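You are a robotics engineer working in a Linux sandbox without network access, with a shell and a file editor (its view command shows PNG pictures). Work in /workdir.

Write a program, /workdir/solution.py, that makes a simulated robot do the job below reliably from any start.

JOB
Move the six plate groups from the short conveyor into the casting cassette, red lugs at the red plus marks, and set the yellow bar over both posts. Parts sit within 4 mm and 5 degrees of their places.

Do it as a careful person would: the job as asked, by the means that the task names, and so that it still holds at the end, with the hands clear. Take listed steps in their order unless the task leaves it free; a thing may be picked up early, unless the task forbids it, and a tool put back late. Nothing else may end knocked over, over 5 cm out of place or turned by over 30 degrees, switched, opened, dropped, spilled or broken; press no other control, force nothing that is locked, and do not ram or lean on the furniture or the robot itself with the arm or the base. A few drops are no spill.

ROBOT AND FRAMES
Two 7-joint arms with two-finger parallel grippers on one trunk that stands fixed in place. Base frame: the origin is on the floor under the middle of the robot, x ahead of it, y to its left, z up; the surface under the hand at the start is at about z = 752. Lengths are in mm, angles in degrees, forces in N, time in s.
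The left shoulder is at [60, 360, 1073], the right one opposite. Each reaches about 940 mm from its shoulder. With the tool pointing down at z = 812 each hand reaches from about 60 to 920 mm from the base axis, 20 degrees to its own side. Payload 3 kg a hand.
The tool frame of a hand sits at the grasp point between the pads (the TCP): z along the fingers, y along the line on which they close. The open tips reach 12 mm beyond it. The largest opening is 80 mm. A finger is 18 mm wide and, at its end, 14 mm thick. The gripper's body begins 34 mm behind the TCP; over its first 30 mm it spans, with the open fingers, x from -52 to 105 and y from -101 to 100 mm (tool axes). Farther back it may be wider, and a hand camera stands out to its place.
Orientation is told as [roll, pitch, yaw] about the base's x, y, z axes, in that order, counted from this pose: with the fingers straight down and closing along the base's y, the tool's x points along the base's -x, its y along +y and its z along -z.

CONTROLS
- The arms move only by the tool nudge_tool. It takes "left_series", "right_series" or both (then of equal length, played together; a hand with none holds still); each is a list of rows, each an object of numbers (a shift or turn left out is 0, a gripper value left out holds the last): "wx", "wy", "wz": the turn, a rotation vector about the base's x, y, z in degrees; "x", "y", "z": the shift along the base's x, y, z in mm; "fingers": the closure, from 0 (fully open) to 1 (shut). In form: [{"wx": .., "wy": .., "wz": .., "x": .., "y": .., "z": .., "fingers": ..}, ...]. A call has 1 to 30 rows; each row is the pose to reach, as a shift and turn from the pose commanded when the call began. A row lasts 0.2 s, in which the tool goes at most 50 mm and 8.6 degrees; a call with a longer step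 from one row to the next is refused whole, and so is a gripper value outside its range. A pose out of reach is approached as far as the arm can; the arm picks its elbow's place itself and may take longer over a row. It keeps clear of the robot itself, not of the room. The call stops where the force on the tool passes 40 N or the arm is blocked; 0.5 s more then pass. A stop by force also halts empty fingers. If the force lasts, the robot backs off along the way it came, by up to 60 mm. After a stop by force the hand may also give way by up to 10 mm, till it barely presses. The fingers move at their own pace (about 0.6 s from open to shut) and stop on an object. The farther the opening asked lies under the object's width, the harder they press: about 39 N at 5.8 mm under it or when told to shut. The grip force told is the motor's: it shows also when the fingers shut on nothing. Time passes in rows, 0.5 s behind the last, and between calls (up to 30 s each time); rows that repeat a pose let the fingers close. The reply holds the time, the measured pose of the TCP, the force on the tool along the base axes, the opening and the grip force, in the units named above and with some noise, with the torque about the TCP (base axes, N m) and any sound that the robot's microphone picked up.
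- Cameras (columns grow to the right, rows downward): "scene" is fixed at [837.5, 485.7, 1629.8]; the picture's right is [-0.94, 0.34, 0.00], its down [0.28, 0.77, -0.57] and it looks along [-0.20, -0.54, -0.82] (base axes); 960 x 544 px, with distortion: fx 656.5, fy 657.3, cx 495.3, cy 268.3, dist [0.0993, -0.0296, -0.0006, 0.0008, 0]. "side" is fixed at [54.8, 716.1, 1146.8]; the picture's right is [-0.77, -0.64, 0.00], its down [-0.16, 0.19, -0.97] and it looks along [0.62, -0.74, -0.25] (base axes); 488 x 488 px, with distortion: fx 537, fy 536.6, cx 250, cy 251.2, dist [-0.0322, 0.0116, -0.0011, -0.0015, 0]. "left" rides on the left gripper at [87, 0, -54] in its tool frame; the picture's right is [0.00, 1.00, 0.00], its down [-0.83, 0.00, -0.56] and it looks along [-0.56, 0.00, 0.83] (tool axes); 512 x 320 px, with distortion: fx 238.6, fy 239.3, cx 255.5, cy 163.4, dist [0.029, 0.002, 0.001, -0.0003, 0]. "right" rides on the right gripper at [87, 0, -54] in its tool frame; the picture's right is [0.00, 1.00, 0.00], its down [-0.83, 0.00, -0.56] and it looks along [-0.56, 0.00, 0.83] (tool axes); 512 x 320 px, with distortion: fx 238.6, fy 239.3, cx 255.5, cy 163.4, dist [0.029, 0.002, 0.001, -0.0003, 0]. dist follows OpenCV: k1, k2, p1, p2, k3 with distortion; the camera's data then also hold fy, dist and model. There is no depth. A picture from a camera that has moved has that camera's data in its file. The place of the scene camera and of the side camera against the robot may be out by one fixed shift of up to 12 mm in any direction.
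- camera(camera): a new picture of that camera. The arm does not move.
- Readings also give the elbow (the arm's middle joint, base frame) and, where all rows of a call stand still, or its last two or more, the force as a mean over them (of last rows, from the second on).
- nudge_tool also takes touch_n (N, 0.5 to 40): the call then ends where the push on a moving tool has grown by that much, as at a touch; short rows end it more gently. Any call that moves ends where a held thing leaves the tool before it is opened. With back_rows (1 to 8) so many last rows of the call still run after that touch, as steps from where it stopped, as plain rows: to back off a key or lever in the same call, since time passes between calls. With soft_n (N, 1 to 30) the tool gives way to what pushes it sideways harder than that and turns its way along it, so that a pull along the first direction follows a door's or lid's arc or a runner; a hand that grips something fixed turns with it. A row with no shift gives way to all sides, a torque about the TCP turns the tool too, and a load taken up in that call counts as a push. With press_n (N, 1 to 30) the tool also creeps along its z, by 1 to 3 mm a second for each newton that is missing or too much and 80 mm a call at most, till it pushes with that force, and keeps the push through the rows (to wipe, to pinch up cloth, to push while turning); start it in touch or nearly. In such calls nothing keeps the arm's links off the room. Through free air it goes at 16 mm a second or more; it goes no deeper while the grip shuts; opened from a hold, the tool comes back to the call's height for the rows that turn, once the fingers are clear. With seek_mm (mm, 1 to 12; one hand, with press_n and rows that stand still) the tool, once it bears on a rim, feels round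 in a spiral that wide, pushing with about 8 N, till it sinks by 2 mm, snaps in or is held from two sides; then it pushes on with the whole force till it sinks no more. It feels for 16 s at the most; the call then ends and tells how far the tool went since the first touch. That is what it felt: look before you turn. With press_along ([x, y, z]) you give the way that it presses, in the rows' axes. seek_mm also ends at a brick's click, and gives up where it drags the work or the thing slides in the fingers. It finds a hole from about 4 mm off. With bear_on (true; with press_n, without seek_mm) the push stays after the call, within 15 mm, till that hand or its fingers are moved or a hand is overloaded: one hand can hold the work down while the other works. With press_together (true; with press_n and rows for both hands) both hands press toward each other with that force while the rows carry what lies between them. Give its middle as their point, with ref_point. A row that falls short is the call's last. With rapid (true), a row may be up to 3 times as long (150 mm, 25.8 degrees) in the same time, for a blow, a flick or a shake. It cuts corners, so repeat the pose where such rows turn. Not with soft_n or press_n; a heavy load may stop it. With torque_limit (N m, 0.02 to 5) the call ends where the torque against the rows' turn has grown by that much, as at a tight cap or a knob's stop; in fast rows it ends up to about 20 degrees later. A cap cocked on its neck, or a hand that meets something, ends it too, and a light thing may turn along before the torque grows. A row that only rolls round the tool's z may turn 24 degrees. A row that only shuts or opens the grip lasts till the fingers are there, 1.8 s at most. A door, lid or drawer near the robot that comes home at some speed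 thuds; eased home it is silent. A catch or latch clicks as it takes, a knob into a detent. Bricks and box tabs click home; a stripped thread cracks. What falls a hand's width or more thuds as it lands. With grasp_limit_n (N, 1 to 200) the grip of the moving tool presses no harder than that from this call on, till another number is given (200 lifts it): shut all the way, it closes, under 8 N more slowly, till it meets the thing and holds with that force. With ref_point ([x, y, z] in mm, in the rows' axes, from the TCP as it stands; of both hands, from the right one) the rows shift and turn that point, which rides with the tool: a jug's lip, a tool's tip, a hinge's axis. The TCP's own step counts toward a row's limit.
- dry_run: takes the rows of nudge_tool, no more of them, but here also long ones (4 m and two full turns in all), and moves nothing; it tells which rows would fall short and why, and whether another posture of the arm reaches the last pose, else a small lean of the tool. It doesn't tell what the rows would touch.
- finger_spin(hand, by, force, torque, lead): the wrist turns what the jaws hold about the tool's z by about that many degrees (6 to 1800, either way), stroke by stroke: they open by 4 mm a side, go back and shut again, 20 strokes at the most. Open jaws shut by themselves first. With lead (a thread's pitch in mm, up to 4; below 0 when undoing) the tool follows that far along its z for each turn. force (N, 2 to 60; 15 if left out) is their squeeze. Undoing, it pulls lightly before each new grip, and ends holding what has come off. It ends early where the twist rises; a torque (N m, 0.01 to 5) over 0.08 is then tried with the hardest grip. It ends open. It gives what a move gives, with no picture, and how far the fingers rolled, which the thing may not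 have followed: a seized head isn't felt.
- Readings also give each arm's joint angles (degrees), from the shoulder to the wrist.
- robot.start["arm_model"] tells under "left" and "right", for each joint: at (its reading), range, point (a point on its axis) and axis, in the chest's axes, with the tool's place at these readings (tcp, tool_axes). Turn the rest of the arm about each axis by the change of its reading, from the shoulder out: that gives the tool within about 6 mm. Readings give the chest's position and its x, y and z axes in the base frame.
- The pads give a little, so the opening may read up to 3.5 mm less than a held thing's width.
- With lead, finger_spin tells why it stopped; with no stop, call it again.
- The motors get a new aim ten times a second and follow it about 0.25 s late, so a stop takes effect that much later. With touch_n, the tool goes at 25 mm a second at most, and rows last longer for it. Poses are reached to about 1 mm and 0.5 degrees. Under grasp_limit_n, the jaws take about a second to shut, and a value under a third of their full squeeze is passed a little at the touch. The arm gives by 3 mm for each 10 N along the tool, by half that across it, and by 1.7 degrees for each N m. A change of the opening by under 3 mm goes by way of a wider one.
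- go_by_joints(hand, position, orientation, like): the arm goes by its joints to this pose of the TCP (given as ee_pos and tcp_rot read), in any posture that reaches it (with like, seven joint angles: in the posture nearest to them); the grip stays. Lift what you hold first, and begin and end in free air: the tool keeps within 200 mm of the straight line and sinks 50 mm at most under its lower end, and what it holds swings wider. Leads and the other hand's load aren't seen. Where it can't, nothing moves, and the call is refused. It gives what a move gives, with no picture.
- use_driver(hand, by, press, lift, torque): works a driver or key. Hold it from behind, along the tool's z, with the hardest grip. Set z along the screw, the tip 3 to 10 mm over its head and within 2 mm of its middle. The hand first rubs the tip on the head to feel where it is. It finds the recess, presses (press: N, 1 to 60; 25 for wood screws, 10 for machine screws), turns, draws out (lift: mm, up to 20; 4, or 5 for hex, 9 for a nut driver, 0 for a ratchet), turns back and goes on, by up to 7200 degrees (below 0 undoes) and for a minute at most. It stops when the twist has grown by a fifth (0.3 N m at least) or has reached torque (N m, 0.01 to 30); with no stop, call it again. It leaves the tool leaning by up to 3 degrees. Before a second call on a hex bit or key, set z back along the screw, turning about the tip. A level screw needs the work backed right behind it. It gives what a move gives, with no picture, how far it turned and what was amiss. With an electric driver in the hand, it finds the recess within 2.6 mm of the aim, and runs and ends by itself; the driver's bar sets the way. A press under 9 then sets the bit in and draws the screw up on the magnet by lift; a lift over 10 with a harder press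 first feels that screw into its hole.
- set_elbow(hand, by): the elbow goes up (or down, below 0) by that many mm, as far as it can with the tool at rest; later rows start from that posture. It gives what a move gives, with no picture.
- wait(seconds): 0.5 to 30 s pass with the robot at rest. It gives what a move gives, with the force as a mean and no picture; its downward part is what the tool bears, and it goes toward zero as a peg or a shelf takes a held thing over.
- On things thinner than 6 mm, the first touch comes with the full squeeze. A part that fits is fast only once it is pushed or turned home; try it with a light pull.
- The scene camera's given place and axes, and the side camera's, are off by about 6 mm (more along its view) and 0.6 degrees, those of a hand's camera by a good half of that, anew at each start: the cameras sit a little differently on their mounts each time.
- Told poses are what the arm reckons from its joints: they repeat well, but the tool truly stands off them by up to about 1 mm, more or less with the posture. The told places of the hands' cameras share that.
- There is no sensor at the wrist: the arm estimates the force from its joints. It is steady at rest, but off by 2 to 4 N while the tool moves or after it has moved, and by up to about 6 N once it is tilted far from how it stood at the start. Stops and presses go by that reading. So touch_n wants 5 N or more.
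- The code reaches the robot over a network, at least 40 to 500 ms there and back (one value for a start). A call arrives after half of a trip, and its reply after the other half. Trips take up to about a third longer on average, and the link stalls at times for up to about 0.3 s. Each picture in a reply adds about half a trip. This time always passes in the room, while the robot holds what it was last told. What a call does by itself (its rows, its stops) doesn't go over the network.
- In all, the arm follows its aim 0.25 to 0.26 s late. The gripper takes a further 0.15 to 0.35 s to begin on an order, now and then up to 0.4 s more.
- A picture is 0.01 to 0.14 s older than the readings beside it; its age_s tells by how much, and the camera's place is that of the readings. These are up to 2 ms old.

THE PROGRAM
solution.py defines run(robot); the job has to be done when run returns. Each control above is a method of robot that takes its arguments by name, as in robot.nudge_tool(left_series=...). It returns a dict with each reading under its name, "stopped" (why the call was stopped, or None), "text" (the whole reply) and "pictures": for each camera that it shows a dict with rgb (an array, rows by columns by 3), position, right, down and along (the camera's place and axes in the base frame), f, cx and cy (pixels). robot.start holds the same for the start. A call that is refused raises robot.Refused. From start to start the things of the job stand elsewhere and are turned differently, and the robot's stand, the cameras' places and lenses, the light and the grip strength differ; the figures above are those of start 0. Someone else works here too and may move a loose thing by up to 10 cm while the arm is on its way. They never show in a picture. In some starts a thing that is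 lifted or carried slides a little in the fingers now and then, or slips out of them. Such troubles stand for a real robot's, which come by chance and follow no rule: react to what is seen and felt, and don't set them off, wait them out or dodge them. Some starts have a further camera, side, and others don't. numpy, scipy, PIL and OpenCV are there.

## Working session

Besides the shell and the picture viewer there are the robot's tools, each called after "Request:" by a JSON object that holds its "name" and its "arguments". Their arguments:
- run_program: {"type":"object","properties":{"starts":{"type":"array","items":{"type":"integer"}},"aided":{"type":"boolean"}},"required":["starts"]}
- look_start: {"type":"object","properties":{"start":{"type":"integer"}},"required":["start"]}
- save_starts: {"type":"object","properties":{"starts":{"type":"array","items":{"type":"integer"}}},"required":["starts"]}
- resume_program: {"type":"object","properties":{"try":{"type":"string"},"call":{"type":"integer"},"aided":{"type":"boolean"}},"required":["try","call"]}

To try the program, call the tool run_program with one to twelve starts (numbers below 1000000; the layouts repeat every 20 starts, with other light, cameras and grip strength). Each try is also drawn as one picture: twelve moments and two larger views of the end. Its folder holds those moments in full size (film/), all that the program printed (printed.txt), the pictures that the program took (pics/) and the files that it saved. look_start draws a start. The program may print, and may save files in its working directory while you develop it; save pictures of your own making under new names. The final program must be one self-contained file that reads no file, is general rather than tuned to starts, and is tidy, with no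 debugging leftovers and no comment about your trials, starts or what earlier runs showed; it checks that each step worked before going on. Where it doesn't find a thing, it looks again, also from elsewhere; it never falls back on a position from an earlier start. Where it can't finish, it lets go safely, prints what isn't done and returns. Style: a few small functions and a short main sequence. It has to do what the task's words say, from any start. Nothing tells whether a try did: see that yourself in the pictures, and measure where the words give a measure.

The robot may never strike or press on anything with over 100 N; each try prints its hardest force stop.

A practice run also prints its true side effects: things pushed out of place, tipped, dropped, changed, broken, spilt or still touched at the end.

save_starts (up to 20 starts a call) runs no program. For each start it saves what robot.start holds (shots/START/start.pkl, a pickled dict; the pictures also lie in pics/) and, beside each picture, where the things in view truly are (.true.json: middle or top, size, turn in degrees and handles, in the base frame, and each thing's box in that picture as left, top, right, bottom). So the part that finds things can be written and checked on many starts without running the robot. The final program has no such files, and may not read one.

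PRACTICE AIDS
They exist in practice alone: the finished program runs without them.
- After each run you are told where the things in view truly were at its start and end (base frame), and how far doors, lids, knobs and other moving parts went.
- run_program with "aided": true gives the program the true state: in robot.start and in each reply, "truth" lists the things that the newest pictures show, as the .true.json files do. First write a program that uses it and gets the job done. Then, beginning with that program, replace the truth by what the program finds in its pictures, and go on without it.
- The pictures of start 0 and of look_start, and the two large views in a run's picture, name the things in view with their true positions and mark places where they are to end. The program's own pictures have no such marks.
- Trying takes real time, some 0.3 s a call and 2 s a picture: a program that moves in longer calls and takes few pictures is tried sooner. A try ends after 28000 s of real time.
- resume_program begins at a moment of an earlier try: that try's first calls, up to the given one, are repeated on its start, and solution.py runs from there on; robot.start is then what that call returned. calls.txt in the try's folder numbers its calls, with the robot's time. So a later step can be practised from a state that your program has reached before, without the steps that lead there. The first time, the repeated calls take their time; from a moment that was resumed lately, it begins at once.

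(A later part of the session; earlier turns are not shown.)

Request:
{"name": "run_program", "arguments": {"starts": [0], "aided": true}}

```text
start 0: the program ran to its end; ended at 108 s after 58 calls; force stops 0; side effects: none; picture: runs/005_start0/film.png
truly, at the start (base frame, mm): red-tipped plate group middle [765.0, 250.0, 873.0], turned 0.0 degrees; red-tipped plate group middle [765.0, 150.0, 873.0], turned 0.0 degrees; red-tipped plate group middle [765.0, 50.0, 873.0], turned 0.0 degrees; red-tipped plate group middle [762.0, -49.0, 873.0], turned 1.0 degrees; red-tipped plate group middle [765.0, -150.0, 873.0], turned 0.0 degrees; red-tipped plate group middle [765.0, -250.0, 873.0], turned 0.0 degrees; hold-down bar middle [440.0, -13.0, 766.0], turned -92.0 degrees; cell link middle [575.0, 495.0, 751.0], turned 0.0 degrees; cell link middle [575.0, 545.0, 751.0], turned 0.0 degrees; cell link middle [575.0, 595.0, 751.0], turned 0.0 degrees; motorcycle battery cover middle [695.0, 595.0, 753.0], turned -90.0 degrees; leaflet middle [976.0, 0.0, 1073.0], turned -90.0 degrees; blue lead middle [590.0, -522.0, 749.0]; blue connector middle [725.0, -520.0, 756.0], turned 180.0 degrees; cell link middle [575.0, 645.0, 751.0], turned 0.0 degrees
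truly, at the end (base frame, mm): red-tipped plate group middle [765.0, 250.0, 873.0], turned 0.0 degrees; red-tipped plate group middle [765.0, 150.0, 873.0], turned 0.0 degrees; red-tipped plate group middle [765.0, 50.0, 873.0], turned 0.0 degrees; red-tipped plate group middle [762.0, -49.0, 873.0], turned 1.0 degrees; red-tipped plate group middle [765.0, -150.0, 873.0], turned 0.0 degrees; red-tipped plate group middle [576.0, -200.0, 827.0], turned -180.0 degrees; hold-down bar middle [440.0, -13.0, 766.0], turned -92.0 degrees; blue lead middle [590.0, -522.0, 749.0]; blue connector middle [455.0, -520.0, 756.0], turned 0.0 degrees; blue connector middle [725.0, -520.0, 756.0], turned 180.0 degrees; leaflet middle [976.0, 0.0, 1073.0], turned -90.0 degrees
90) -> [575.8, -200.6, 1079.8] [0.2, -0.4, 89.9] F [0.4, 0.5, -11.6] M [0.11, 0.14, 0.04] gap 38.0 38.7 None j7 -73.2 t 84.2 []
    truth red-tipped plate group ((576.0, -200.0, 1027.0), 90.0, 1)
right (575, -200, 1080) (0, 0, 179.9) -> [575.3, -200.0, 1079.7] [-0.1, 0.0, 179.7] F [0.4, 1.0, -11.2] M [-0.04, 0.2, -0.08] gap 38.0 38.9 None j7 -162.6 t 89.1 []
    truth red-tipped plate group ((576.0, -200.0, 1027.0), -180.0, 0)
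right (575, -200, 945) (0, 0, 179.9) -> [574.8, -199.4, 945.4] [-0.1, 0.0, -179.8] F [1.5, 0.7, -11.9] M [-0.1, 0.18, 0.02] gap 38.0 39.3 None j7 -162.0 t 91.9 []
    truth red-tipped plate group ((575.0, -200.0, 892.0), -180.0, 0)
wait -> [574.7, -199.4, 945.3] [-0.1, 0.0, -179.8] F [1.6, 0.7, -11.8] M [-0.06, 0.23, 0.01] gap 38.0 39.0 None j7 -162.0 t 94.3 []
right (575, -200, 870) (0, 0, 179.9) -> [575.4, -200.1, 880.3] [0.0, 0.2, -179.9] F [-0.2, 0.4, -10.9] M [-0.1, 0.15, -0.06] gap 38.0 38.9 stopped in row 19 (right hand): the force on the tool changed by as much as was asked; the commanded pose now lies on the row's line, as far along as the tool got j7 -160.8 t 98.9 []
wait -> [575.6, -200.0, 880.5] [0.0, 0.2, -179.9] F [0.2, 0.4, -11.9] M [-0.1, 0.17, -0.06] gap 38.0 39.2 None j7 -160.8 t 100.7 []
    truth red-tipped plate group ((576.0, -200.0, 828.0), -180.0, 0)
    truth red-tipped plate group ((576.0, -201.0, 828.0), -180.0, 0)
grip 0.3 -> [574.5, -200.0, 880.6] [0.0, 0.2, -179.9] F [0.7, -0.1, 1.1] M [-0.02, 0.19, 0.0] gap 56.1 0.0 None j7 -160.8 t 103.7 []
    truth red-tipped plate group ((576.0, -200.0, 827.0), -180.0, 0)
right (575, -200, 1000) (0, 0, 179.9) -> [574.9, -199.9, 999.7] [0.0, 0.2, 179.6] F [0.5, 0.1, 0.7] M [-0.07, 0.2, -0.06] gap 56.1 0.0 None j7 -161.9 t 106.3 []
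time_s: 106.3
left_ee_pos: [400.2, 560.0, 1200.0]
left_tcp_rot: [0.0, 0.0, 0.0]
left_contact_force: [-0.4, 1.2, 0.2]
left_moment: [-0.11, -0.08, 0.02]
left_finger_gap: 79.9
left_finger_force: 0.1
left_joint angles: [-10.7, -31.2, -15.4, 129.1, -8.0, 81.3, -22.8]
left_elbow: [-37.8, 363.8, 1385.1]
right_ee_pos: [574.9, -199.9, 999.7]
right_tcp_rot: [0.0, 0.2, 179.6]
right_contact_force: [0.5, 0.1, 0.7]
right_moment: [-0.07, 0.2, -0.06]
right_finger_gap: 56.1
right_finger_force: 0.0
right_joint angles: [10.0, 3.2, 7.4, 125.7, -0.6, 50.9, -161.9]
right_elbow: [155.8, -332.0, 1384.1]
right joints allow a turn about the tool's z of: [280.0, -40.0]
chest position: [0.1, 0.0, 1073.1]
chest axes: [[1.0, 0.0, 0.0], [0.0, 1.0, 0.0], [0.0, 0.0, 1.0]]
```

```bash
cd /workdir; cut -c1-230 runs/005_start0/printed.txt | head -56; cat > dev/mont.py <<'EOF'
import pickle,cv2,numpy as np,sys
L=pickle.load(open(sys.argv[1]+'/log.pkl','rb'))
ims=[]
for i,(h,r,s) in enumerate(L):
    m=r['pictures'][h]['rgb'][...,::-1].copy()
    m=cv2.resize(m,(512,320),interpolation=cv2.INTER_AREA)
    cv2.putText(m,str(i),(5,25),0,0.9,(0,255,255),2); ims.append(m)
while len(ims)%4: ims.append(ims[0]*0)
cv2.imwrite('/workdir/dbg/m.png',np.vstack([np.hstack(ims[r*4:r*4+4]) for r in range(len(ims)//4)]))
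EOF
python3 dev/mont.py runs/005_start0
```

```text
left (400, 560, 1200) (0, 0, 0) -> [400.3, 560.1, 1200.0] [-0.1, -0.1, 0.0] F [-0.8, 1.6, -0.2] M [-0.05, -0.18, 0.01] gap 79.9 0.1 None j7 -22.8 t 3.0 []
right (575, -200, 930) (0, 0, 0) -> [575.0, -200.0, 930.6] [0.0, 0.0, 0.0] F [1.3, 1.5, 0.7] M [-0.15, 0.18, 0.11] gap 47.9 0.1 None j7 18.6 t 5.3 []
right (575, -200, 895) (0, 0, 0) -> [574.9, -200.2, 894.1] [0.0, 0.0, 0.0] F [1.7, 1.7, 1.8] M [-0.19, 0.33, 0.09] gap 47.9 0.0 None j7 19.3 t 6.8 []
right (575, -200, 845) (0, 0, 0) -> [575.3, -200.3, 879.3] [-0.2, 0.0, 0.0] F [0.4, 1.8, 1.5] M [-0.25, 0.09, 0.05] gap 47.9 0.1 stopped in row 11 (right hand): the force on the tool changed by as much as was asked; the commanded 
    truth red-tipped plate group ((765.0, 250.0, 873.0), 0.0, 0)
    truth red-tipped plate group ((765.0, 150.0, 873.0), 0.0, 0)
    truth red-tipped plate group ((765.0, 50.0, 873.0), 0.0, 0)
    truth red-tipped plate group ((762.0, -49.0, 873.0), 1.0, 0)
    truth red-tipped plate group ((765.0, -150.0, 873.0), 0.0, 0)
    truth red-tipped plate group ((765.0, -250.0, 873.0), 0.0, 0)
    truth hold-down bar ((440.0, -13.0, 766.0), -92.0, 0)
right (np.float64(575.3), np.float64(-200.3), 895) (0, 0, 0) -> [575.4, -200.5, 895.1] [0.0, 0.0, 0.0] F [-0.6, 1.4, -0.8] M [-0.18, 0.05, 0.11] gap 47.9 0.2 None j7 19.2 t 12.3 []
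right (590, -200, 895) (0, 0, 0) -> [589.5, -199.4, 895.1] [0.0, 0.0, 0.0] F [0.0, 1.2, 0.7] M [-0.09, -0.01, 0.1] gap 47.9 0.2 None j7 19.0 t 13.6 []
right (590, -200, 845) (0, 0, 0) -> [590.5, -200.0, 879.5] [-0.1, 0.0, 0.0] F [0.0, 0.6, 1.1] M [-0.08, 0.09, 0.05] gap 47.9 0.0 stopped in row 11 (right hand): the force on the tool changed by as much as was asked; the commanded 
right (np.float64(590.5), np.float64(-200.0), 895) (0, 0, 0) -> [589.8, -199.0, 894.6] [0.4, -0.1, 0.0] F [0.4, 1.0, 0.3] M [-0.11, 0.16, 0.08] gap 47.9 0.1 None j7 18.6 t 17.8 []
right (600, -200, 895) (0, 0, 0) -> [600.2, -200.7, 894.7] [-0.1, 0.1, 0.0] F [-0.7, 1.3, 0.1] M [-0.21, 0.03, 0.06] gap 47.9 0.0 None j7 18.7 t 19.1 []
right (600, -200, 845) (0, 0, 0) -> [600.4, -200.1, 852.5] [-0.4, 0.0, -0.1] F [1.2, 1.5, 1.1] M [-0.19, 0.12, 0.07] gap 47.9 0.0 stopped in row 24 (right hand): the force on the tool changed by as much as was asked; the commanded
right (np.float64(600.4), np.float64(-200.1), 895) (0, 0, 0) -> [600.0, -199.7, 894.7] [0.3, 0.1, -0.1] F [0.5, 0.9, 0.1] M [-0.14, 0.18, -0.03] gap 47.9 0.1 None j7 18.3 t 26.2 []
right (607, -200, 895) (0, 0, 0) -> [606.5, -200.5, 895.0] [0.2, -0.1, 0.3] F [-0.4, 0.8, 0.3] M [-0.05, 0.03, -0.03] gap 47.9 0.0 None j7 18.0 t 27.5 []
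right (607, -200, 845) (0, 0, 0) -> [607.7, -199.9, 845.6] [-0.1, 0.0, -0.1] F [0.1, 1.1, 1.0] M [-0.07, 0.08, 0.07] gap 47.9 0.0 None j7 19.5 t 33.8 []
right (np.float64(607.7), np.float64(-199.9), 895) (0, 0, 0) -> [607.6, -200.0, 894.7] [-0.1, 0.0, -0.1] F [0.4, 2.6, 0.4] M [-0.32, 0.17, 0.04] gap 47.9 0.1 None j7 18.7 t 36.3 []
right (560, -200, 895) (0, 0, 0) -> [559.4, -199.4, 894.7] [-0.1, -0.1, -0.1] F [1.2, 0.2, -0.5] M [-0.09, 0.21, -0.01] gap 47.9 0.1 None j7 19.9 t 37.8 []
right (560, -200, 845) (0, 0, 0) -> [560.2, -199.6, 879.2] [-0.3, -0.1, -0.1] F [0.6, 2.4, 3.3] M [-0.32, 0.13, 0.07] gap 47.9 0.0 stopped in row 11 (right hand): the force on the tool changed by as much as was asked; the commande
right (np.float64(560.2), np.float64(-199.6), 895) (0, 0, 0) -> [560.0, -200.1, 894.7] [0.4, 0.2, 0.4] F [0.2, 0.7, 0.7] M [0.05, 0.07, -0.11] gap 47.9 0.0 None j7 18.5 t 42.1 []
right (550, -200, 895) (0, 0, 0) -> [549.8, -199.5, 895.2] [0.2, -0.2, -0.1] F [0.2, 0.5, 0.9] M [0.05, 0.08, 0.07] gap 47.9 0.0 None j7 19.7 t 43.4 []
right (550, -200, 845) (0, 0, 0) -> [550.0, -200.1, 852.5] [-0.3, 0.0, -0.1] F [0.2, 1.5, 1.4] M [-0.02, 0.07, 0.02] gap 47.9 0.0 stopped in row 24 (right hand): the force on the tool changed by as much as was asked; the commanded
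right (np.float64(550.0), np.float64(-200.1), 895) (0, 0, 0) -> [550.0, -200.3, 895.3] [0.4, 0.1, -0.1] F [0.8, 0.4, -0.1] M [0.02, 0.2, 0.03] gap 47.9 0.1 None j7 19.1 t 50.6 []
right (543, -200, 895) (0, 0, 0) -> [543.7, -199.8, 894.8] [-0.1, 0.3, -0.1] F [1.7, -0.2, -0.3] M [0.1, 0.2, 0.11] gap 47.9 0.0 None j7 20.0 t 52.0 []
right (543, -200, 845) (0, 0, 0) -> [543.0, -199.7, 844.8] [-0.2, -0.1, 0.4] F [1.4, 0.3, 1.7] M [0.06, 0.16, 0.07] gap 47.9 0.1 None j7 21.4 t 58.2 []
right (np.float64(543.0), np.float64(-199.7), 895) (0, 0, 0) -> [542.8, -199.9, 894.6] [-0.2, -0.1, -0.1] F [0.6, 1.3, 1.4] M [-0.11, 0.16, 0.05] gap 47.9 0.1 None j7 20.4 t 59.6 []
right (600, -250, 1000) (0, 0, 0) -> [599.7, -250.3, 1000.2] [0.3, -0.3, -0.1] F [0.1, 0.8, -0.6] M [-0.05, 0.02, 0.06] gap 64.0 0.0 None j7 11.7 t 61.5 []
right (765, -250, 990) (0, 0, 0) -> [764.7, -249.9, 990.2] [-0.1, 0.2, 0.0] F [0.3, -0.2, -0.6] M [0.04, 0.12, 0.02] gap 64.0 0.1 None j7 10.1 t 63.7 []
right (765, -250, 926) (0, 0, 0) -> [765.4, -249.9, 926.1] [-0.1, 0.1, 0.0] F [0.8, -0.2, 1.1] M [0.12, 0.17, 0.05] gap 64.0 0.0 None j7 10.3 t 65.8 []
wait -> [765.4, -249.9, 926.3] [-0.1, 0.1, 0.0] F [1.0, -0.3, 0.9] M [0.18, 0.2, 0.04] gap 64.0 0.1 None j7 10.3 t 68.4 []
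grip 1 -> [765.3, -249.8, 926.3] [0.0, 0.1, 0.0] F [0.3, -0.4, 2.3] M [0.14, 0.54, 0.09] gap 38.0 39.3 None j7 10.2 t 70.3 []
right (765, -250, 956) (0, 0, 0) -> [764.9, -249.8, 955.2] [-0.1, 0.2, 0.0] F [-0.7, -0.1, -12.1] M [0.02, 0.11, -0.06] gap 38.0 39.1 None j7 10.2 t 72.7 []
wait -> [765.0, -249.8, 955.4] [-0.1, 0.2, 0.0] F [-1.0, -0.3, -11.4] M [0.01, 0.12, -0.04] gap 38.0 39.0 None j7 10.2 t 74.6 []
    truth red-tipped plate group ((765.0, -250.0, 902.0), 0.0, 0)
right (765, -250, 1006) (0, 0, 0) -> [765.4, -250.6, 1005.9] [0.2, -0.2, 0.0] F [1.0, -0.8, -12.4] M [0.04, 0.25, 0.02] gap 38.0 39.4 None j7 9.9 t 77.3 []
right (600, -200, 1080) (0, 0, 0) -> [598.9, -199.4, 1080.5] [-0.1, 0.1, 0.0] F [0.6, 0.0, -10.6] M [-0.02, 0.05, 0.14] gap 38.0 39.5 None j7 16.9 t 80.0 []
    truth red-tipped plate group ((599.0, -200.0, 1027.0), 0.0, 0)
right (575, -200, 1080) (0, 0, 90) -> [575.8, -200.6, 1079.8] [0.2, -0.4, 89.9] F [0.4, 0.5, -11.6] M [0.11, 0.14, 0.04] gap 38.0 38.7 None j7 -73.2 t 84.2 []
    truth red-tipped plate group ((576.0, -200.0, 1027.0), 90.0, 1)
right (575, -200, 1080) (0, 0, 179.9) -> [575.3, -200.0, 1079.7] [-0.1, 0.0, 179.7] F [0.4, 1.0, -11.2] M [-0.04, 0.2, -0.08] gap 38.0 38.9 None j7 -162.6 t 89.1 []
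    truth red-tipped plate group ((576.0, -200.0, 1027.0), -180.0, 0)
right (575, -200, 945) (0, 0, 179.9) -> [574.8, -199.4, 945.4] [-0.1, 0.0, -179.8] F [1.5, 0.7, -11.9] M [-0.1, 0.18, 0.02] gap 38.0 39.3 None j7 -162.0 t 91.9 []
    truth red-tipped plate group ((575.0, -200.0, 892.0), -180.0, 0)
wait -> [574.7, -199.4, 945.3] [-0.1, 0.0, -179.8] F [1.6, 0.7, -11.8] M [-0.06, 0.23, 0.01] gap 38.0 39.0 None j7 -162.0 t 94.3 []
right (575, -200, 870) (0, 0, 179.9) -> [575.4, -200.1, 880.3] [0.0, 0.2, -179.9] F [-0.2, 0.4, -10.9] M [-0.1, 0.15, -0.06] gap 38.0 38.9 stopped in row 19 (right hand): the force on the tool changed by as much as was asked; the 
wait -> [575.6, -200.0, 880.5] [0.0, 0.2, -179.9] F [0.2, 0.4, -11.9] M [-0.1, 0.17, -0.06] gap 38.0 39.2 None j7 -160.8 t 100.7 []
    truth red-tipped plate group ((576.0, -200.0, 828.0), -180.0, 0)
    truth red-tipped plate group ((576.0, -201.0, 828.0), -180.0, 0)
grip 0.3 -> [574.5, -200.0, 880.6] [0.0, 0.2, -179.9] F [0.7, -0.1, 1.1] M [-0.02, 0.19, 0.0] gap 56.1 0.0 None j7 -160.8 t 103.7 []
    truth red-tipped plate group ((576.0, -200.0, 827.0), -180.0, 0)
right (575, -200, 1000) (0, 0, 179.9) -> [574.9, -199.9, 999.7] [0.0, 0.2, 179.6] F [0.5, 0.1, 0.7] M [-0.07, 0.2, -0.06] gap 56.1 0.0 None j7 -161.9 t 106.3 []
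time_s: 106.3
```

View /workdir/dbg/m.png

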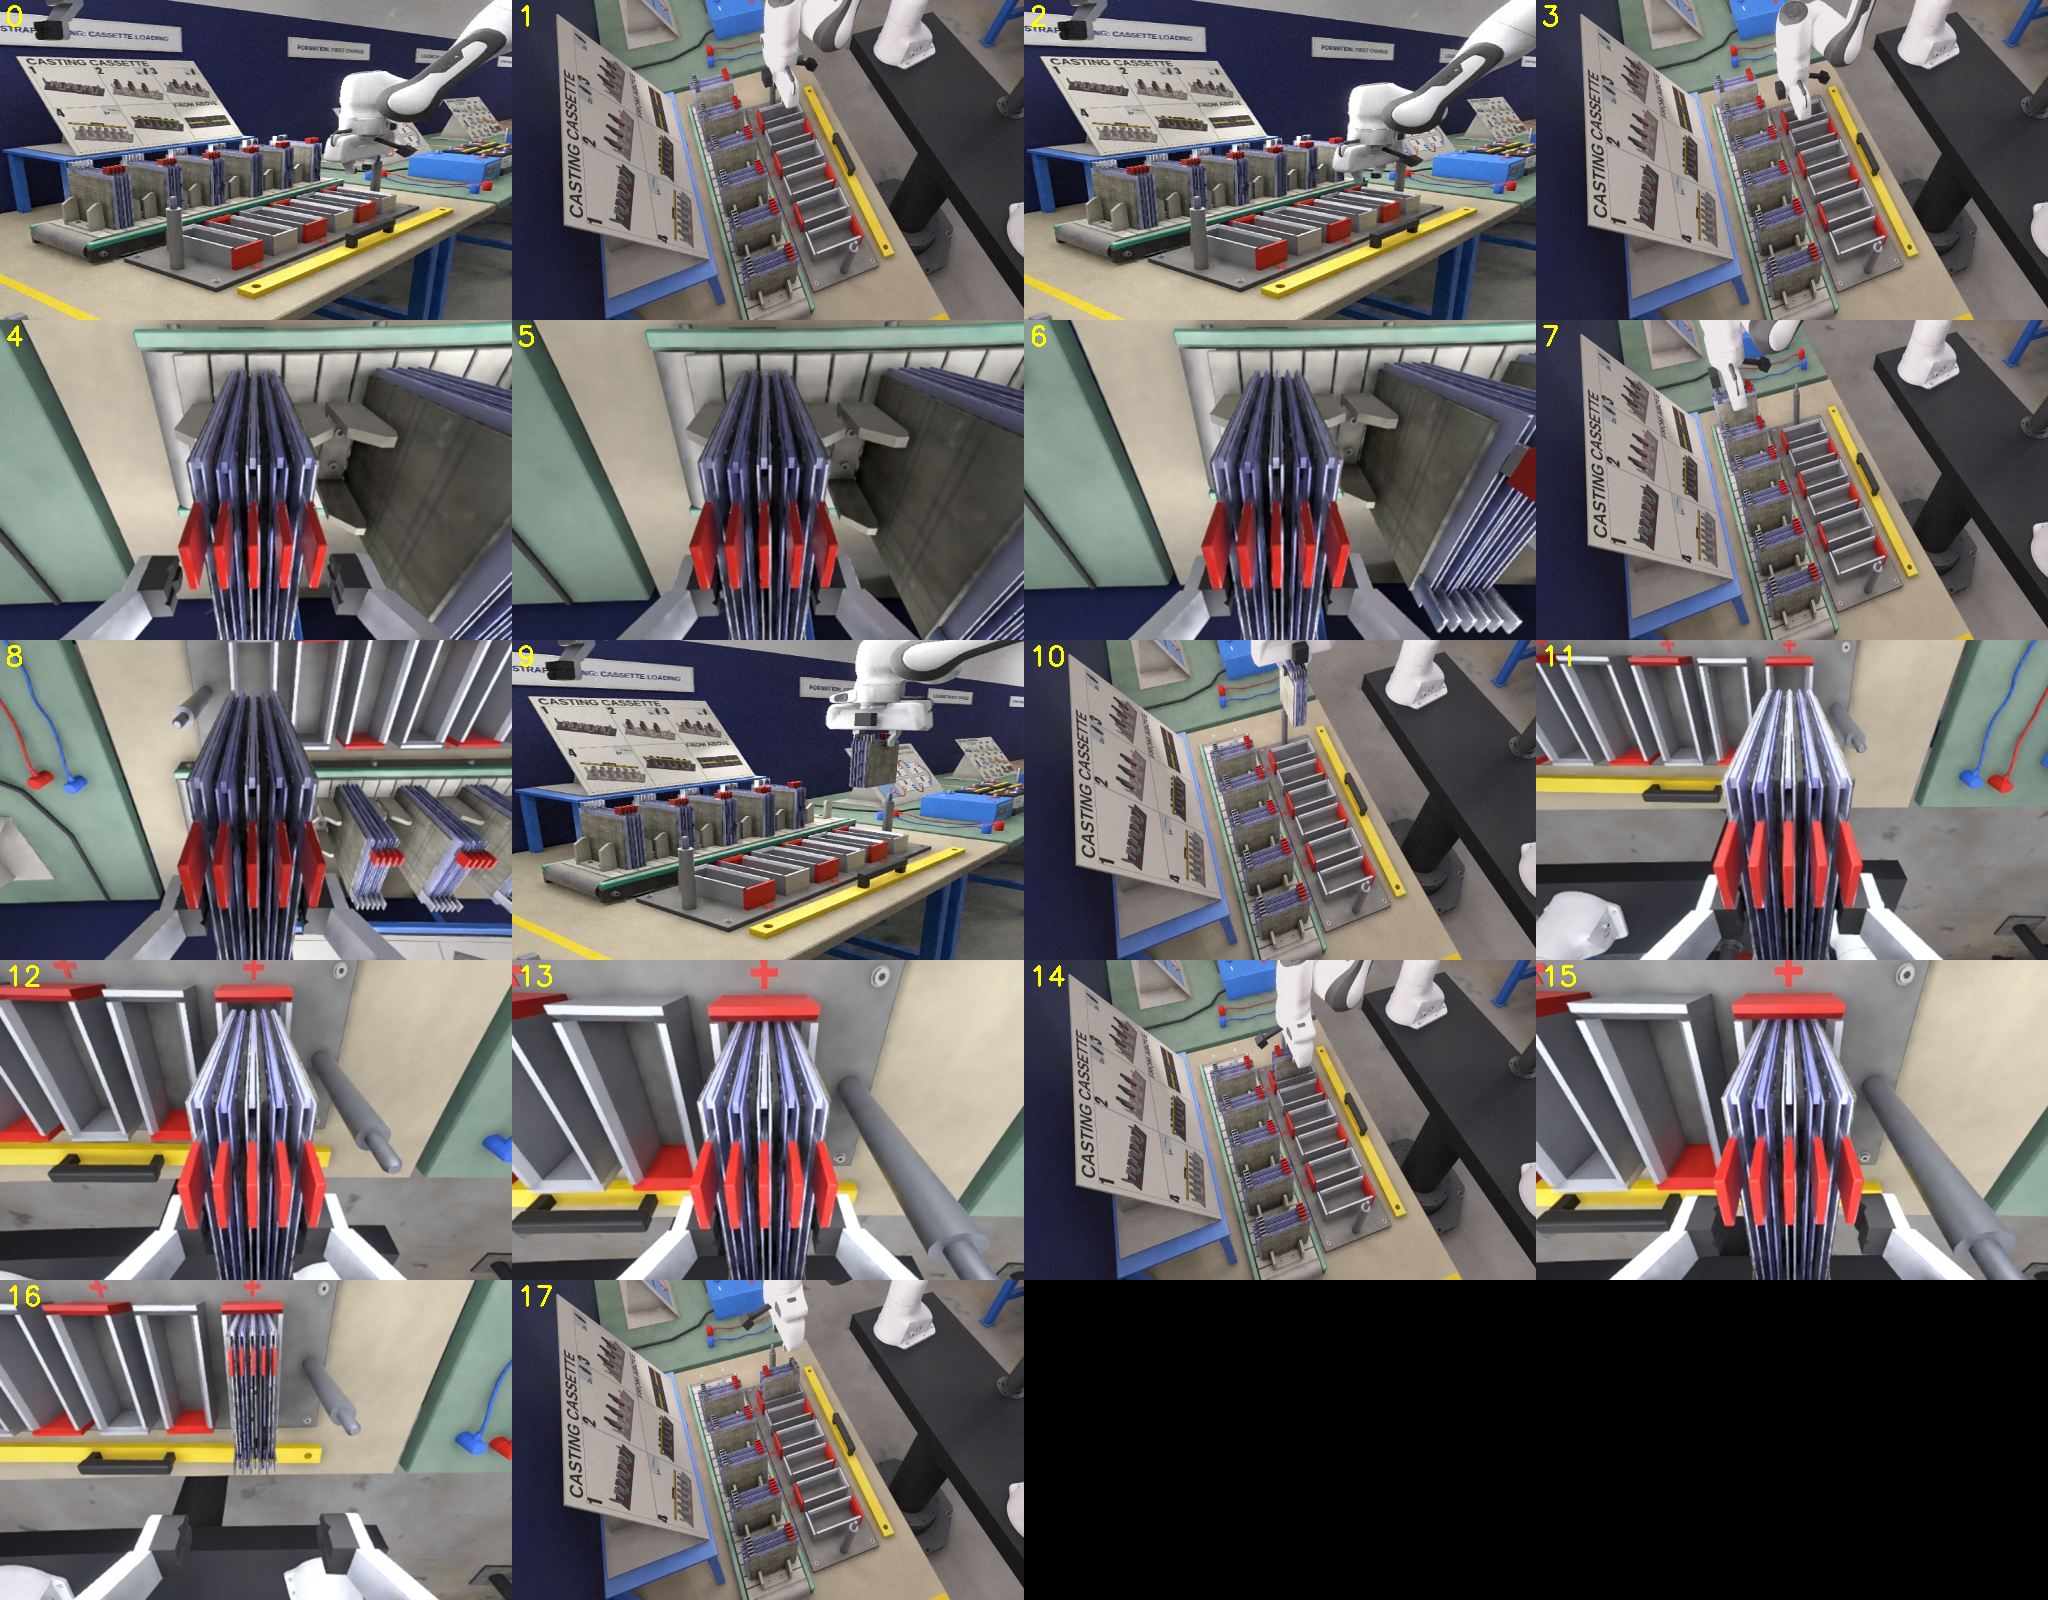

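```bash
cd /workdir; cat > dev/probe2_head.py <<'EOF'
import pickle, numpy as np
from scipy.spatial.transform import Rotation as Rot
LOG=[]; SEEN={}
def rot(p): return Rot.from_euler('xyz', p[3:], degrees=True)
def note(r):
    for t in r.get('truth',[]):
        if 'plate group' in t['name'] or 'hold-down' in t['name']:
            key=(t['name'][:4],tuple(t['centre']),t['yaw'],t['tilt'])
            if key not in SEEN: SEEN[key]=1; print('      truth',key)
class Arm:
    def __init__(s, robot, name):
        s.robot,s.name,s.r=robot,name,robot.start; s.side=1 if name=='left' else -1
        s.aim=np.zeros(6); s.aim=s.pose()
    def get(s,k): return s.r[s.name+'_'+k]
    def pose(s):
        p=np.r_[s.get('ee_pos'),s.get('tcp_rot')]; p[5]=s.aim[5]+(p[5]-s.aim[5]+180)%360-180; return p
    def send(s,poses,fingers=None,**kw):
        rows=[dict(zip(('x','y','z','wx','wy','wz'),map(float,np.r_[p[:3]-s.aim[:3],(rot(p)*rot(s.aim).inv()).as_rotvec(degrees=True)]))) for p in poses]
        if fingers is not None: rows[0]['fingers']=fingers
        s.r=s.robot.nudge_tool(**{s.name+'_series':rows},**kw); s.aim=poses[-1].copy()
        err=s.pose()-s.aim
        print(s.name,s.aim.round(1).tolist(),'err',err.round(1).tolist(),'F',s.get('contact_force'),'M',s.get('moment'),'gap',s.get('finger_gap'),s.get('finger_force'),'j4,7',s.get('joint angles')[3::3],'t',s.r['time_s'],s.r['stopped'] or '',{k:v for k,v in s.r.items() if not k.startswith(('left_','right_','chest')) and k not in('text','time_s','stopped','truth','pictures') and 'allow' not in k} or '')
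        note(s.r)
        if s.r['stopped']: s.aim=s.pose()
        return not s.r['stopped']
    def move(s,*goals,step=45,gap=None,**kw):
        legs=[];a=s.aim
        for g in goals:
            g=np.array(g,float); L=max(np.linalg.norm(g[:3]-a[:3])/step,np.abs(g[3:]-a[3:]).sum()/8.2,1)
            w=np.convolve(np.ones(int(np.ceil(L))),np.ones(3)); legs.append([a+(g-a)*f for f in np.cumsum(w)/w.sum()]); a=g
        rows=[]
        f=None if gap is None else 1-gap/80
        for leg in legs:
            if rows and len(rows)+len(leg)>29:
                if not s.send(rows,f,**kw): return False
                rows=[]
            rows+=leg
            while len(rows)>29:
                if not s.send(rows[:20],f,**kw): return False
                rows=rows[20:]
        return s.send(rows+rows[-1:],f,**kw)
    def grip(s,gap,**kw): return s.send([s.aim]*3,1-gap/80,**kw)
    def snap(s,tag,cam=None):
        r=s.robot.camera(camera=cam or s.name); note(r)
        LOG.append(dict(tag=tag,cam=cam or s.name,pic=r['pictures'][cam or s.name],truth=r.get('truth'),pose=s.pose(),gap=s.get('finger_gap'),hand=s.name)); return r.get('truth',[])
EOF
cat dev/probe2_head.py > solution.py; cat >> solution.py <<'EOF'
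def wrap(a,lo): return (a-lo)%360+lo
def job(robot):
    A={n:Arm(robot,n) for n in('left','right')}
    note(robot.start)
    G=sorted([t for t in robot.start['truth'] if 'plate group' in t['name'] and abs(t['centre'][2]-873)<3],key=lambda t:t['centre'][1])
    cx=np.median([g['centre'][0] for g in G])-190; cy=np.median([g['centre'][1]-100*(i-2.5) for i,g in enumerate(G)])
    print('cassette',cx,cy)
    def park(a): a.move(np.r_[a.aim[:2],max(a.aim[2],1100),a.aim[3:]],(400,520*a.side,1180,0,0,0))
    for a in A.values(): a.move((430,170*a.side,1270,0,10,0))
    for a in A.values(): a.snap('survey')
    park(A['right'])
    for a in A.values():
        s=a.side
        for v in [(-15,60*s,1150,0,20,0),(-75,60*s,1000,0,0,0),(90,60*s,1030,0,15,0),(0,150*s,1050,0,0,-90*s),(75,60*s,1010,0,0,-180*s)]:
            a.move(np.add(v,(cx,cy,0,0,0,0))); a.snap('calib')
        if s==1: park(a)
    cur=A['right']
    for i,g in enumerate(G):
        a=A['left' if g['centre'][1]>-20 else 'right']
        if a is not cur: park(cur); cur=a
        h=128.5 if i in(0,5) else 122
        x,y,z=g['centre']; yaw=g['yaw']
        for k in range(3):
            yaw=-a.side*wrap(-a.side*yaw,-100); d=np.array([np.cos(np.radians(yaw)),np.sin(np.radians(yaw))])
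            a.move((x-45*d[0],y-45*d[1],1000,0,0,yaw),gap=70)
            T=a.snap('pre')
            g=min([t for t in T if 'plate group' in t['name']],key=lambda t:np.linalg.norm(np.subtract(t['centre'],(x,y,z))))
            moved=np.linalg.norm(np.subtract(g['centre'],(x,y,z)))
            x,y,z=g['centre']; yaw=g['yaw']
            if moved<3: break
        yaw=-a.side*wrap(-a.side*yaw,-100)
        a.move((x,y,z-75+h,0,0,yaw),step=25); a.snap('open')
        a.grip(0); a.snap('shut')
        px,py=cx,cy+80*(i-2.5); pyaw=0 if i%2 else -180*a.side
        ok=a.move((x-20*d[0],y-20*d[1],798+h+72,0,0,yaw),(px,y,925+h,0,0,yaw),step=30) and a.move((px,py,925+h,0,0,pyaw),(px,py,815+h,0,0,pyaw),step=30)
        a.snap('held')
        if not ok or a.get('finger_gap')<30:
            a.snap('lost','scene'); a.move((cx,cy,1200,0,10,0),gap=80); a.snap('lost'); return
        a.move((px,py,749+h,0,0,pyaw),step=5,touch_n=7)
        a.grip(54); a.move(np.r_[a.aim[:2],1000,a.aim[3:]]); a.snap('placed')
    def bar(a):
        return [t for t in a.snap('bar') if 'hold-down' in t['name']][0]
    b=[t for t in robot.start['truth'] if 'hold-down' in t['name']][0]
    a=A['left' if (b['centre'][1]+cy)>0 else 'right']
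    if a is not cur: park(cur); cur=a
    a.move((cx-60,b['centre'][1],1100,0,20,0)); b=bar(a)
    x,y,z=b['centre']; yaw=b['yaw'] if a.side==1 else b['yaw']+180
    phi=next(p for p in range(0,50) if 101*np.cos(np.radians(p))-34*np.sin(np.radians(p))<cx-x-59-7)
    print('phi',phi)
    if phi:
        roll=phi*-a.side*-1
        R=rot(np.array([0,0,0,roll,0,yaw]))
        if R.apply((0,0,1))[0]>0: roll=-roll
        print('roll',roll)
        a.move((x,y,960,roll,0,yaw),gap=44); a.snap('lean')
        a.move((x,y,786,roll,0,yaw),step=20); a.snap('lean'); a.snap('lean','scene')
        a.grip(0,grasp_limit_n=15); a.snap('lean')
        a.move((cx-172,y,787,roll,0,yaw),step=10); a.snap('lean')
        a.grip(44,grasp_limit_n=200); a.move((cx-172,y,960,roll,0,yaw))
        a.move((cx-80,y,1100,0,20,0)); b=bar(a)
        x,y,z=b['centre']; yaw=b['yaw'] if a.side==1 else b['yaw']+180
    a.move((x,y,960,0,0,yaw),gap=44); a.move((x,y,850,0,0,yaw)); a.snap('barpre'); a.move((x,y,784,0,0,yaw),step=20); a.snap('baropen')
    a.grip(0); a.snap('barshut')
    fy=-90*a.side
    ok=a.move((x,y,985,0,0,yaw),(cx,cy,985,0,0,fy),(cx,cy,968,0,0,fy),step=25); a.snap('barheld'); a.snap('barheld','scene')
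    if not ok: return
    a.move((cx,cy,926,0,0,fy),step=3,touch_n=7); a.snap('bardown')
    a.grip(44); a.move((cx,cy,1050,0,0,fy)); a.move((cx-20,cy,1200,0,20,0)); a.snap('end')
    a.move((cx-30,cy+120*a.side,1050,0,10,0)); a.snap('end')
def run(robot):
    try: job(robot)
    finally: pickle.dump(LOG,open('log.pkl','wb'))
EOF
```

```text
(no output)
```

Request:
{"name": "run_program", "arguments": {"starts": [0,12], "aided": true}}

```text
start 0: the program ran to its end; ended at 304 s after 143 calls; force stops 0; side effects: none; picture: runs/006_start0/film.png
truly, at the start (base frame, mm): red-tipped plate group middle [765.0, 250.0, 873.0], turned 0.0 degrees; red-tipped plate group middle [765.0, 150.0, 873.0], turned 0.0 degrees; red-tipped plate group middle [765.0, 50.0, 873.0], turned 0.0 degrees; red-tipped plate group middle [762.0, -49.0, 873.0], turned 1.0 degrees; red-tipped plate group middle [765.0, -150.0, 873.0], turned 0.0 degrees; red-tipped plate group middle [765.0, -250.0, 873.0], turned 0.0 degrees; hold-down bar middle [440.0, -13.0, 766.0], turned -92.0 degrees; cell link middle [575.0, 495.0, 751.0], turned 0.0 degrees; cell link middle [575.0, 545.0, 751.0], turned 0.0 degrees; cell link middle [575.0, 595.0, 751.0], turned 0.0 degrees; motorcycle battery cover middle [695.0, 595.0, 753.0], turned -90.0 degrees; leaflet middle [976.0, 0.0, 1073.0], turned -90.0 degrees; blue lead middle [590.0, -522.0, 749.0]; blue connector middle [725.0, -520.0, 756.0], turned 180.0 degrees; cell link middle [575.0, 645.0, 751.0], turned 0.0 degrees
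truly, at the end (base frame, mm): red-tipped plate group middle [560.0, 200.0, 841.0], turned 1.0 degrees; red-tipped plate group middle [576.0, 119.0, 827.0], turned -180.0 degrees; red-tipped plate group middle [576.0, 40.0, 827.0], turned 0.0 degrees; red-tipped plate group middle [576.0, -41.0, 827.0], turned -180.0 degrees; red-tipped plate group middle [576.0, -121.0, 827.0], turned 0.0 degrees; red-tipped plate group middle [596.0, -200.0, 844.0], turned -179.0 degrees; hold-down bar middle [575.0, 1.0, 936.0], turned -90.0 degrees; leaflet middle [976.0, 0.0, 1073.0], turned -90.0 degrees
', (405.0, -14.0, 766.0), -92.0, 0)
right [403.0, -13.0, 960.0, -32.0, 0.0, 88.0] err [-0.5, 0.0, -0.3, -0.1, 0.0, 0.0] F [-1.4, -0.7, 0.5] M [0.22, 0.02, 0.09] gap 43.6 0.1 j4,7 [147.1, 7.8] t 264.0  
right [495.0, -13.0, 1100.0, 0.0, 20.0, 0.0] err [-0.3, 0.0, 0.0, 0.0, 0.0, 0.0] F [0.1, 1.6, -0.3] M [-0.21, 0.07, 0.08] gap 43.6 0.1 j4,7 [98.8, 34.9] t 269.1  
right [405.0, -14.0, 960.0, 0.0, 0.0, 88.0] err [-0.6, 0.3, -0.3, -0.2, 0.1, -0.2] F [1.0, 1.4, 0.7] M [-0.05, 0.23, 0.11] gap 43.6 0.1 j4,7 [137.8, -42.9] t 273.9  
right [405.0, -14.0, 850.0, 0.0, 0.0, 88.0] err [-0.6, -0.4, -0.1, -0.2, 0.1, -0.2] F [-0.2, 1.3, -0.6] M [-0.11, 0.08, 0.13] gap 43.6 0.2 j4,7 [139.7, -33.6] t 276.1  
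right [405.0, -14.0, 784.0, 0.0, 0.0, 88.0] err [-0.3, 0.0, -0.1, -0.2, 0.1, -0.3] F [0.0, 1.0, 0.4] M [0.01, 0.11, 0.2] gap 43.6 0.2 j4,7 [137.5, -27.2] t 278.9  
right [405.0, -14.0, 784.0, 0.0, 0.0, 88.0] err [-0.3, 0.0, 0.1, -0.3, 0.1, 0.1] F [-0.4, 0.2, 1.3] M [0.12, 0.08, 0.13] gap 17.8 39.6 j4,7 [137.6, -27.4] t 281.4  
right [575.0, 0.0, 968.0, 0.0, 0.0, 90.0] err [0.1, 0.1, -0.4, -0.2, 0.1, 0.1] F [0.5, -0.1, -4.6] M [-0.03, 0.26, 0.05] gap 17.8 39.2 j4,7 [107.5, -48.8] t 287.7  
      truth ('hold', (575.0, 1.0, 950.0), -90.0, 0)
right [575.0, 0.0, 926.0, 0.0, 0.0, 90.0] err [0.1, 0.6, 27.8, -0.3, 0.2, -0.2] F [0.1, 2.5, -1.8] M [-0.59, 0.28, -0.05] gap 17.8 38.8 j4,7 [108.0, -48.0] t 291.4 stopped in row 8 (right hand): the force on the tool changed by as much as was asked; the commanded pose now lies on the row's line, as far along as the tool got {'stopped in row 8 (right hand)': "the force on the tool changed by as much as was asked; the commanded pose now lies on the row's line, as far along as the tool got"}
      truth ('hold', (575.0, 1.0, 936.0), -90.0, 0)
right [575.1, 0.6, 953.8, -0.3, 0.2, 89.8] err [0.0, -0.1, 0.0, 0.0, 0.1, 0.0] F [0.3, 2.1, 0.3] M [-0.23, 0.22, 0.01] gap 43.9 0.2 j4,7 [107.9, -47.9] t 293.8  
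      truth ('hold', (575.0, 1.0, 936.0), -90.0, 1)
right [575.0, 0.0, 1050.0, 0.0, 0.0, 90.0] err [-0.3, -0.6, -0.2, 0.2, 0.1, 0.3] F [1.7, 0.9, -0.6] M [-0.05, 0.22, 0.11] gap 43.9 0.0 j4,7 [102.0, -51.0] t 295.9  
right [555.0, 0.0, 1200.0, 0.0, 20.0, 0.0] err [0.1, -0.2, -0.1, 0.0, -0.2, 0.1] F [0.6, 1.7, -1.3] M [-0.26, 0.23, -0.02] gap 43.9 0.1 j4,7 [64.9, 36.7] t 300.2  
right [545.0, -120.0, 1050.0, 0.0, 10.0, 0.0] err [-0.3, -0.8, 0.2, 0.2, 0.0, 0.1] F [0.4, 1.7, -0.9] M [-0.2, 0.18, 0.21] gap 43.9 0.2 j4,7 [113.8, 23.5] t 303.3

start 12: the program ran to its end; ended at 116 s after 65 calls; force stops 1, the hardest at 46 N; side effects: none; picture: runs/006_start12/film.png
truly, at the start (base frame, mm): red-tipped plate group middle [765.0, 100.0, 873.0], turned 0.0 degrees; red-tipped plate group middle [765.0, 0.0, 873.0], turned 0.0 degrees; red-tipped plate group middle [768.0, -92.0, 873.0], turned -87.0 degrees; red-tipped plate group middle [765.0, -200.0, 873.0], turned 0.0 degrees; red-tipped plate group middle [765.0, -300.0, 873.0], turned 0.0 degrees; red-tipped plate group middle [767.0, -412.0, 873.0], turned -88.0 degrees; hold-down bar middle [442.0, -184.0, 766.0], turned -91.0 degrees; cell link middle [575.0, 345.0, 751.0], turned 0.0 degrees
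truly, at the end (base frame, mm): red-tipped plate group middle [765.0, 100.0, 873.0], turned 0.0 degrees; red-tipped plate group middle [765.0, 0.0, 873.0], turned 0.0 degrees; red-tipped plate group middle [768.0, -92.0, 873.0], turned -87.0 degrees; red-tipped plate group middle [765.0, -200.0, 873.0], turned 0.0 degrees; red-tipped plate group middle [575.0, -271.0, 827.0], turned 0.0 degrees; red-tipped plate group middle [576.0, -351.0, 827.0], turned -180.0 degrees; hold-down bar middle [442.0, -184.0, 766.0], turned -91.0 degrees; push-in vent plug middle [480.0, 483.0, 758.0], turned -90.0 degrees; leaflet middle [976.0, -151.0, 1073.0], turned -89.0 degrees
 row 17 (right hand): the force on the tool changed by as much as was asked; the commanded pose now lies on the row's line, as far along as the tool got {'stopped in row 17 (right hand)': "the force on the tool changed by as much as was asked; the commanded pose now lies on the row's line, as far along as the tool got"}
      truth ('red-', (575.0, -271.0, 828.0), 0.0, 0)
right [575.5, -270.2, 873.8, 0.1, 0.4, 0.1] err [0.0, -0.1, 0.0, 0.0, 0.0, 0.0] F [1.2, 1.3, -0.5] M [-0.01, 0.24, 0.04] gap 54.0 0.0 j4,7 [130.9, -13.8] t 102.8  
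      truth ('red-', (575.0, -271.0, 827.0), 0.0, 0)
right [575.5, -270.2, 1000.0, 0.1, 0.4, 0.1] err [0.2, 0.0, -0.1, 0.0, 0.0, 0.0] F [0.7, 1.7, -1.7] M [-0.01, 0.19, 0.03] gap 54.0 0.0 j4,7 [128.4, 4.7] t 104.7  
right [720.0, -200.0, 1000.0, 0.0, 0.0, 0.0] err [-0.1, 0.3, -0.8, 0.1, 0.0, 0.1] F [0.9, 0.2, -0.6] M [0.09, 0.06, 0.01] gap 69.9 0.0 j4,7 [90.9, -5.0] t 107.0  
right [765.0, -200.0, 920.0, 0.0, 0.0, 0.0] err [-0.4, 1.6, 24.5, 2.9, -0.7, 1.2] F [-0.4, 0.6, 2.0] M [0.23, 0.26, 0.11] gap 69.9 1.0 j4,7 [81.3, -7.9] t 109.2 stopped in row 7 (right hand): the force on the tool passed its limit at 46 N (the readings are from after the stop); the commanded pose is now the measured one {'stops so far': '1, the hardest at 46 N', 'stopped in row 7 (right hand)': 'the force on the tool passed its limit at 46 N (the readings are from after the stop); the commanded pose is now the measured one'}
      truth ('red-', (770.0, -92.0, 874.0), -87.0, 2)
      truth ('red-', (769.0, -92.0, 874.0), -87.0, 1)
right [764.6, -198.4, 944.5, 2.9, -0.7, 1.2] err [0.1, -0.9, 0.1, -0.6, -0.1, -0.7] F [1.4, -0.1, -0.2] M [0.04, 0.28, -0.14] gap 37.8 33.0 j4,7 [81.2, -6.9] t 111.3  {'stops so far': '1, the hardest at 46 N'}
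      truth ('red-', (765.0, -199.0, 873.0), 0.0, 0)
right [575.0, -200.0, 1047.0, 0.0, 0.0, 0.0] err [184.7, 0.2, -91.6, 2.0, -0.8, 0.5] F [0.8, -1.2, -0.1] M [0.14, 0.13, -0.1] gap 0.0 25.9 j4,7 [82.4, -6.4] t 112.7 stopped in row 3 (right hand): the held thing left the tool; the commanded pose is now the measured one {'stops so far': '1, the hardest at 46 N', 'stopped in row 3 (right hand)': 'the held thing left the tool; the commanded pose is now the measured one'}
      truth ('red-', (765.0, -200.0, 874.0), 0.0, 0)
right [575.0, -150.0, 1200.0, 0.0, 10.0, 0.0] err [0.0, 0.3, -0.7, 0.0, -0.2, -0.1] F [0.0, 0.2, 0.0] M [0.12, 0.1, -0.11] gap 79.6 0.0 j4,7 [91.3, 15.8] t 115.8  {'stops so far': '1, the hardest at 46 N'}
```

```bash
ls /workdir/runs
```

```text
002_start12
003_start0
004_start0
005_start0
006_start0
006_start12
```

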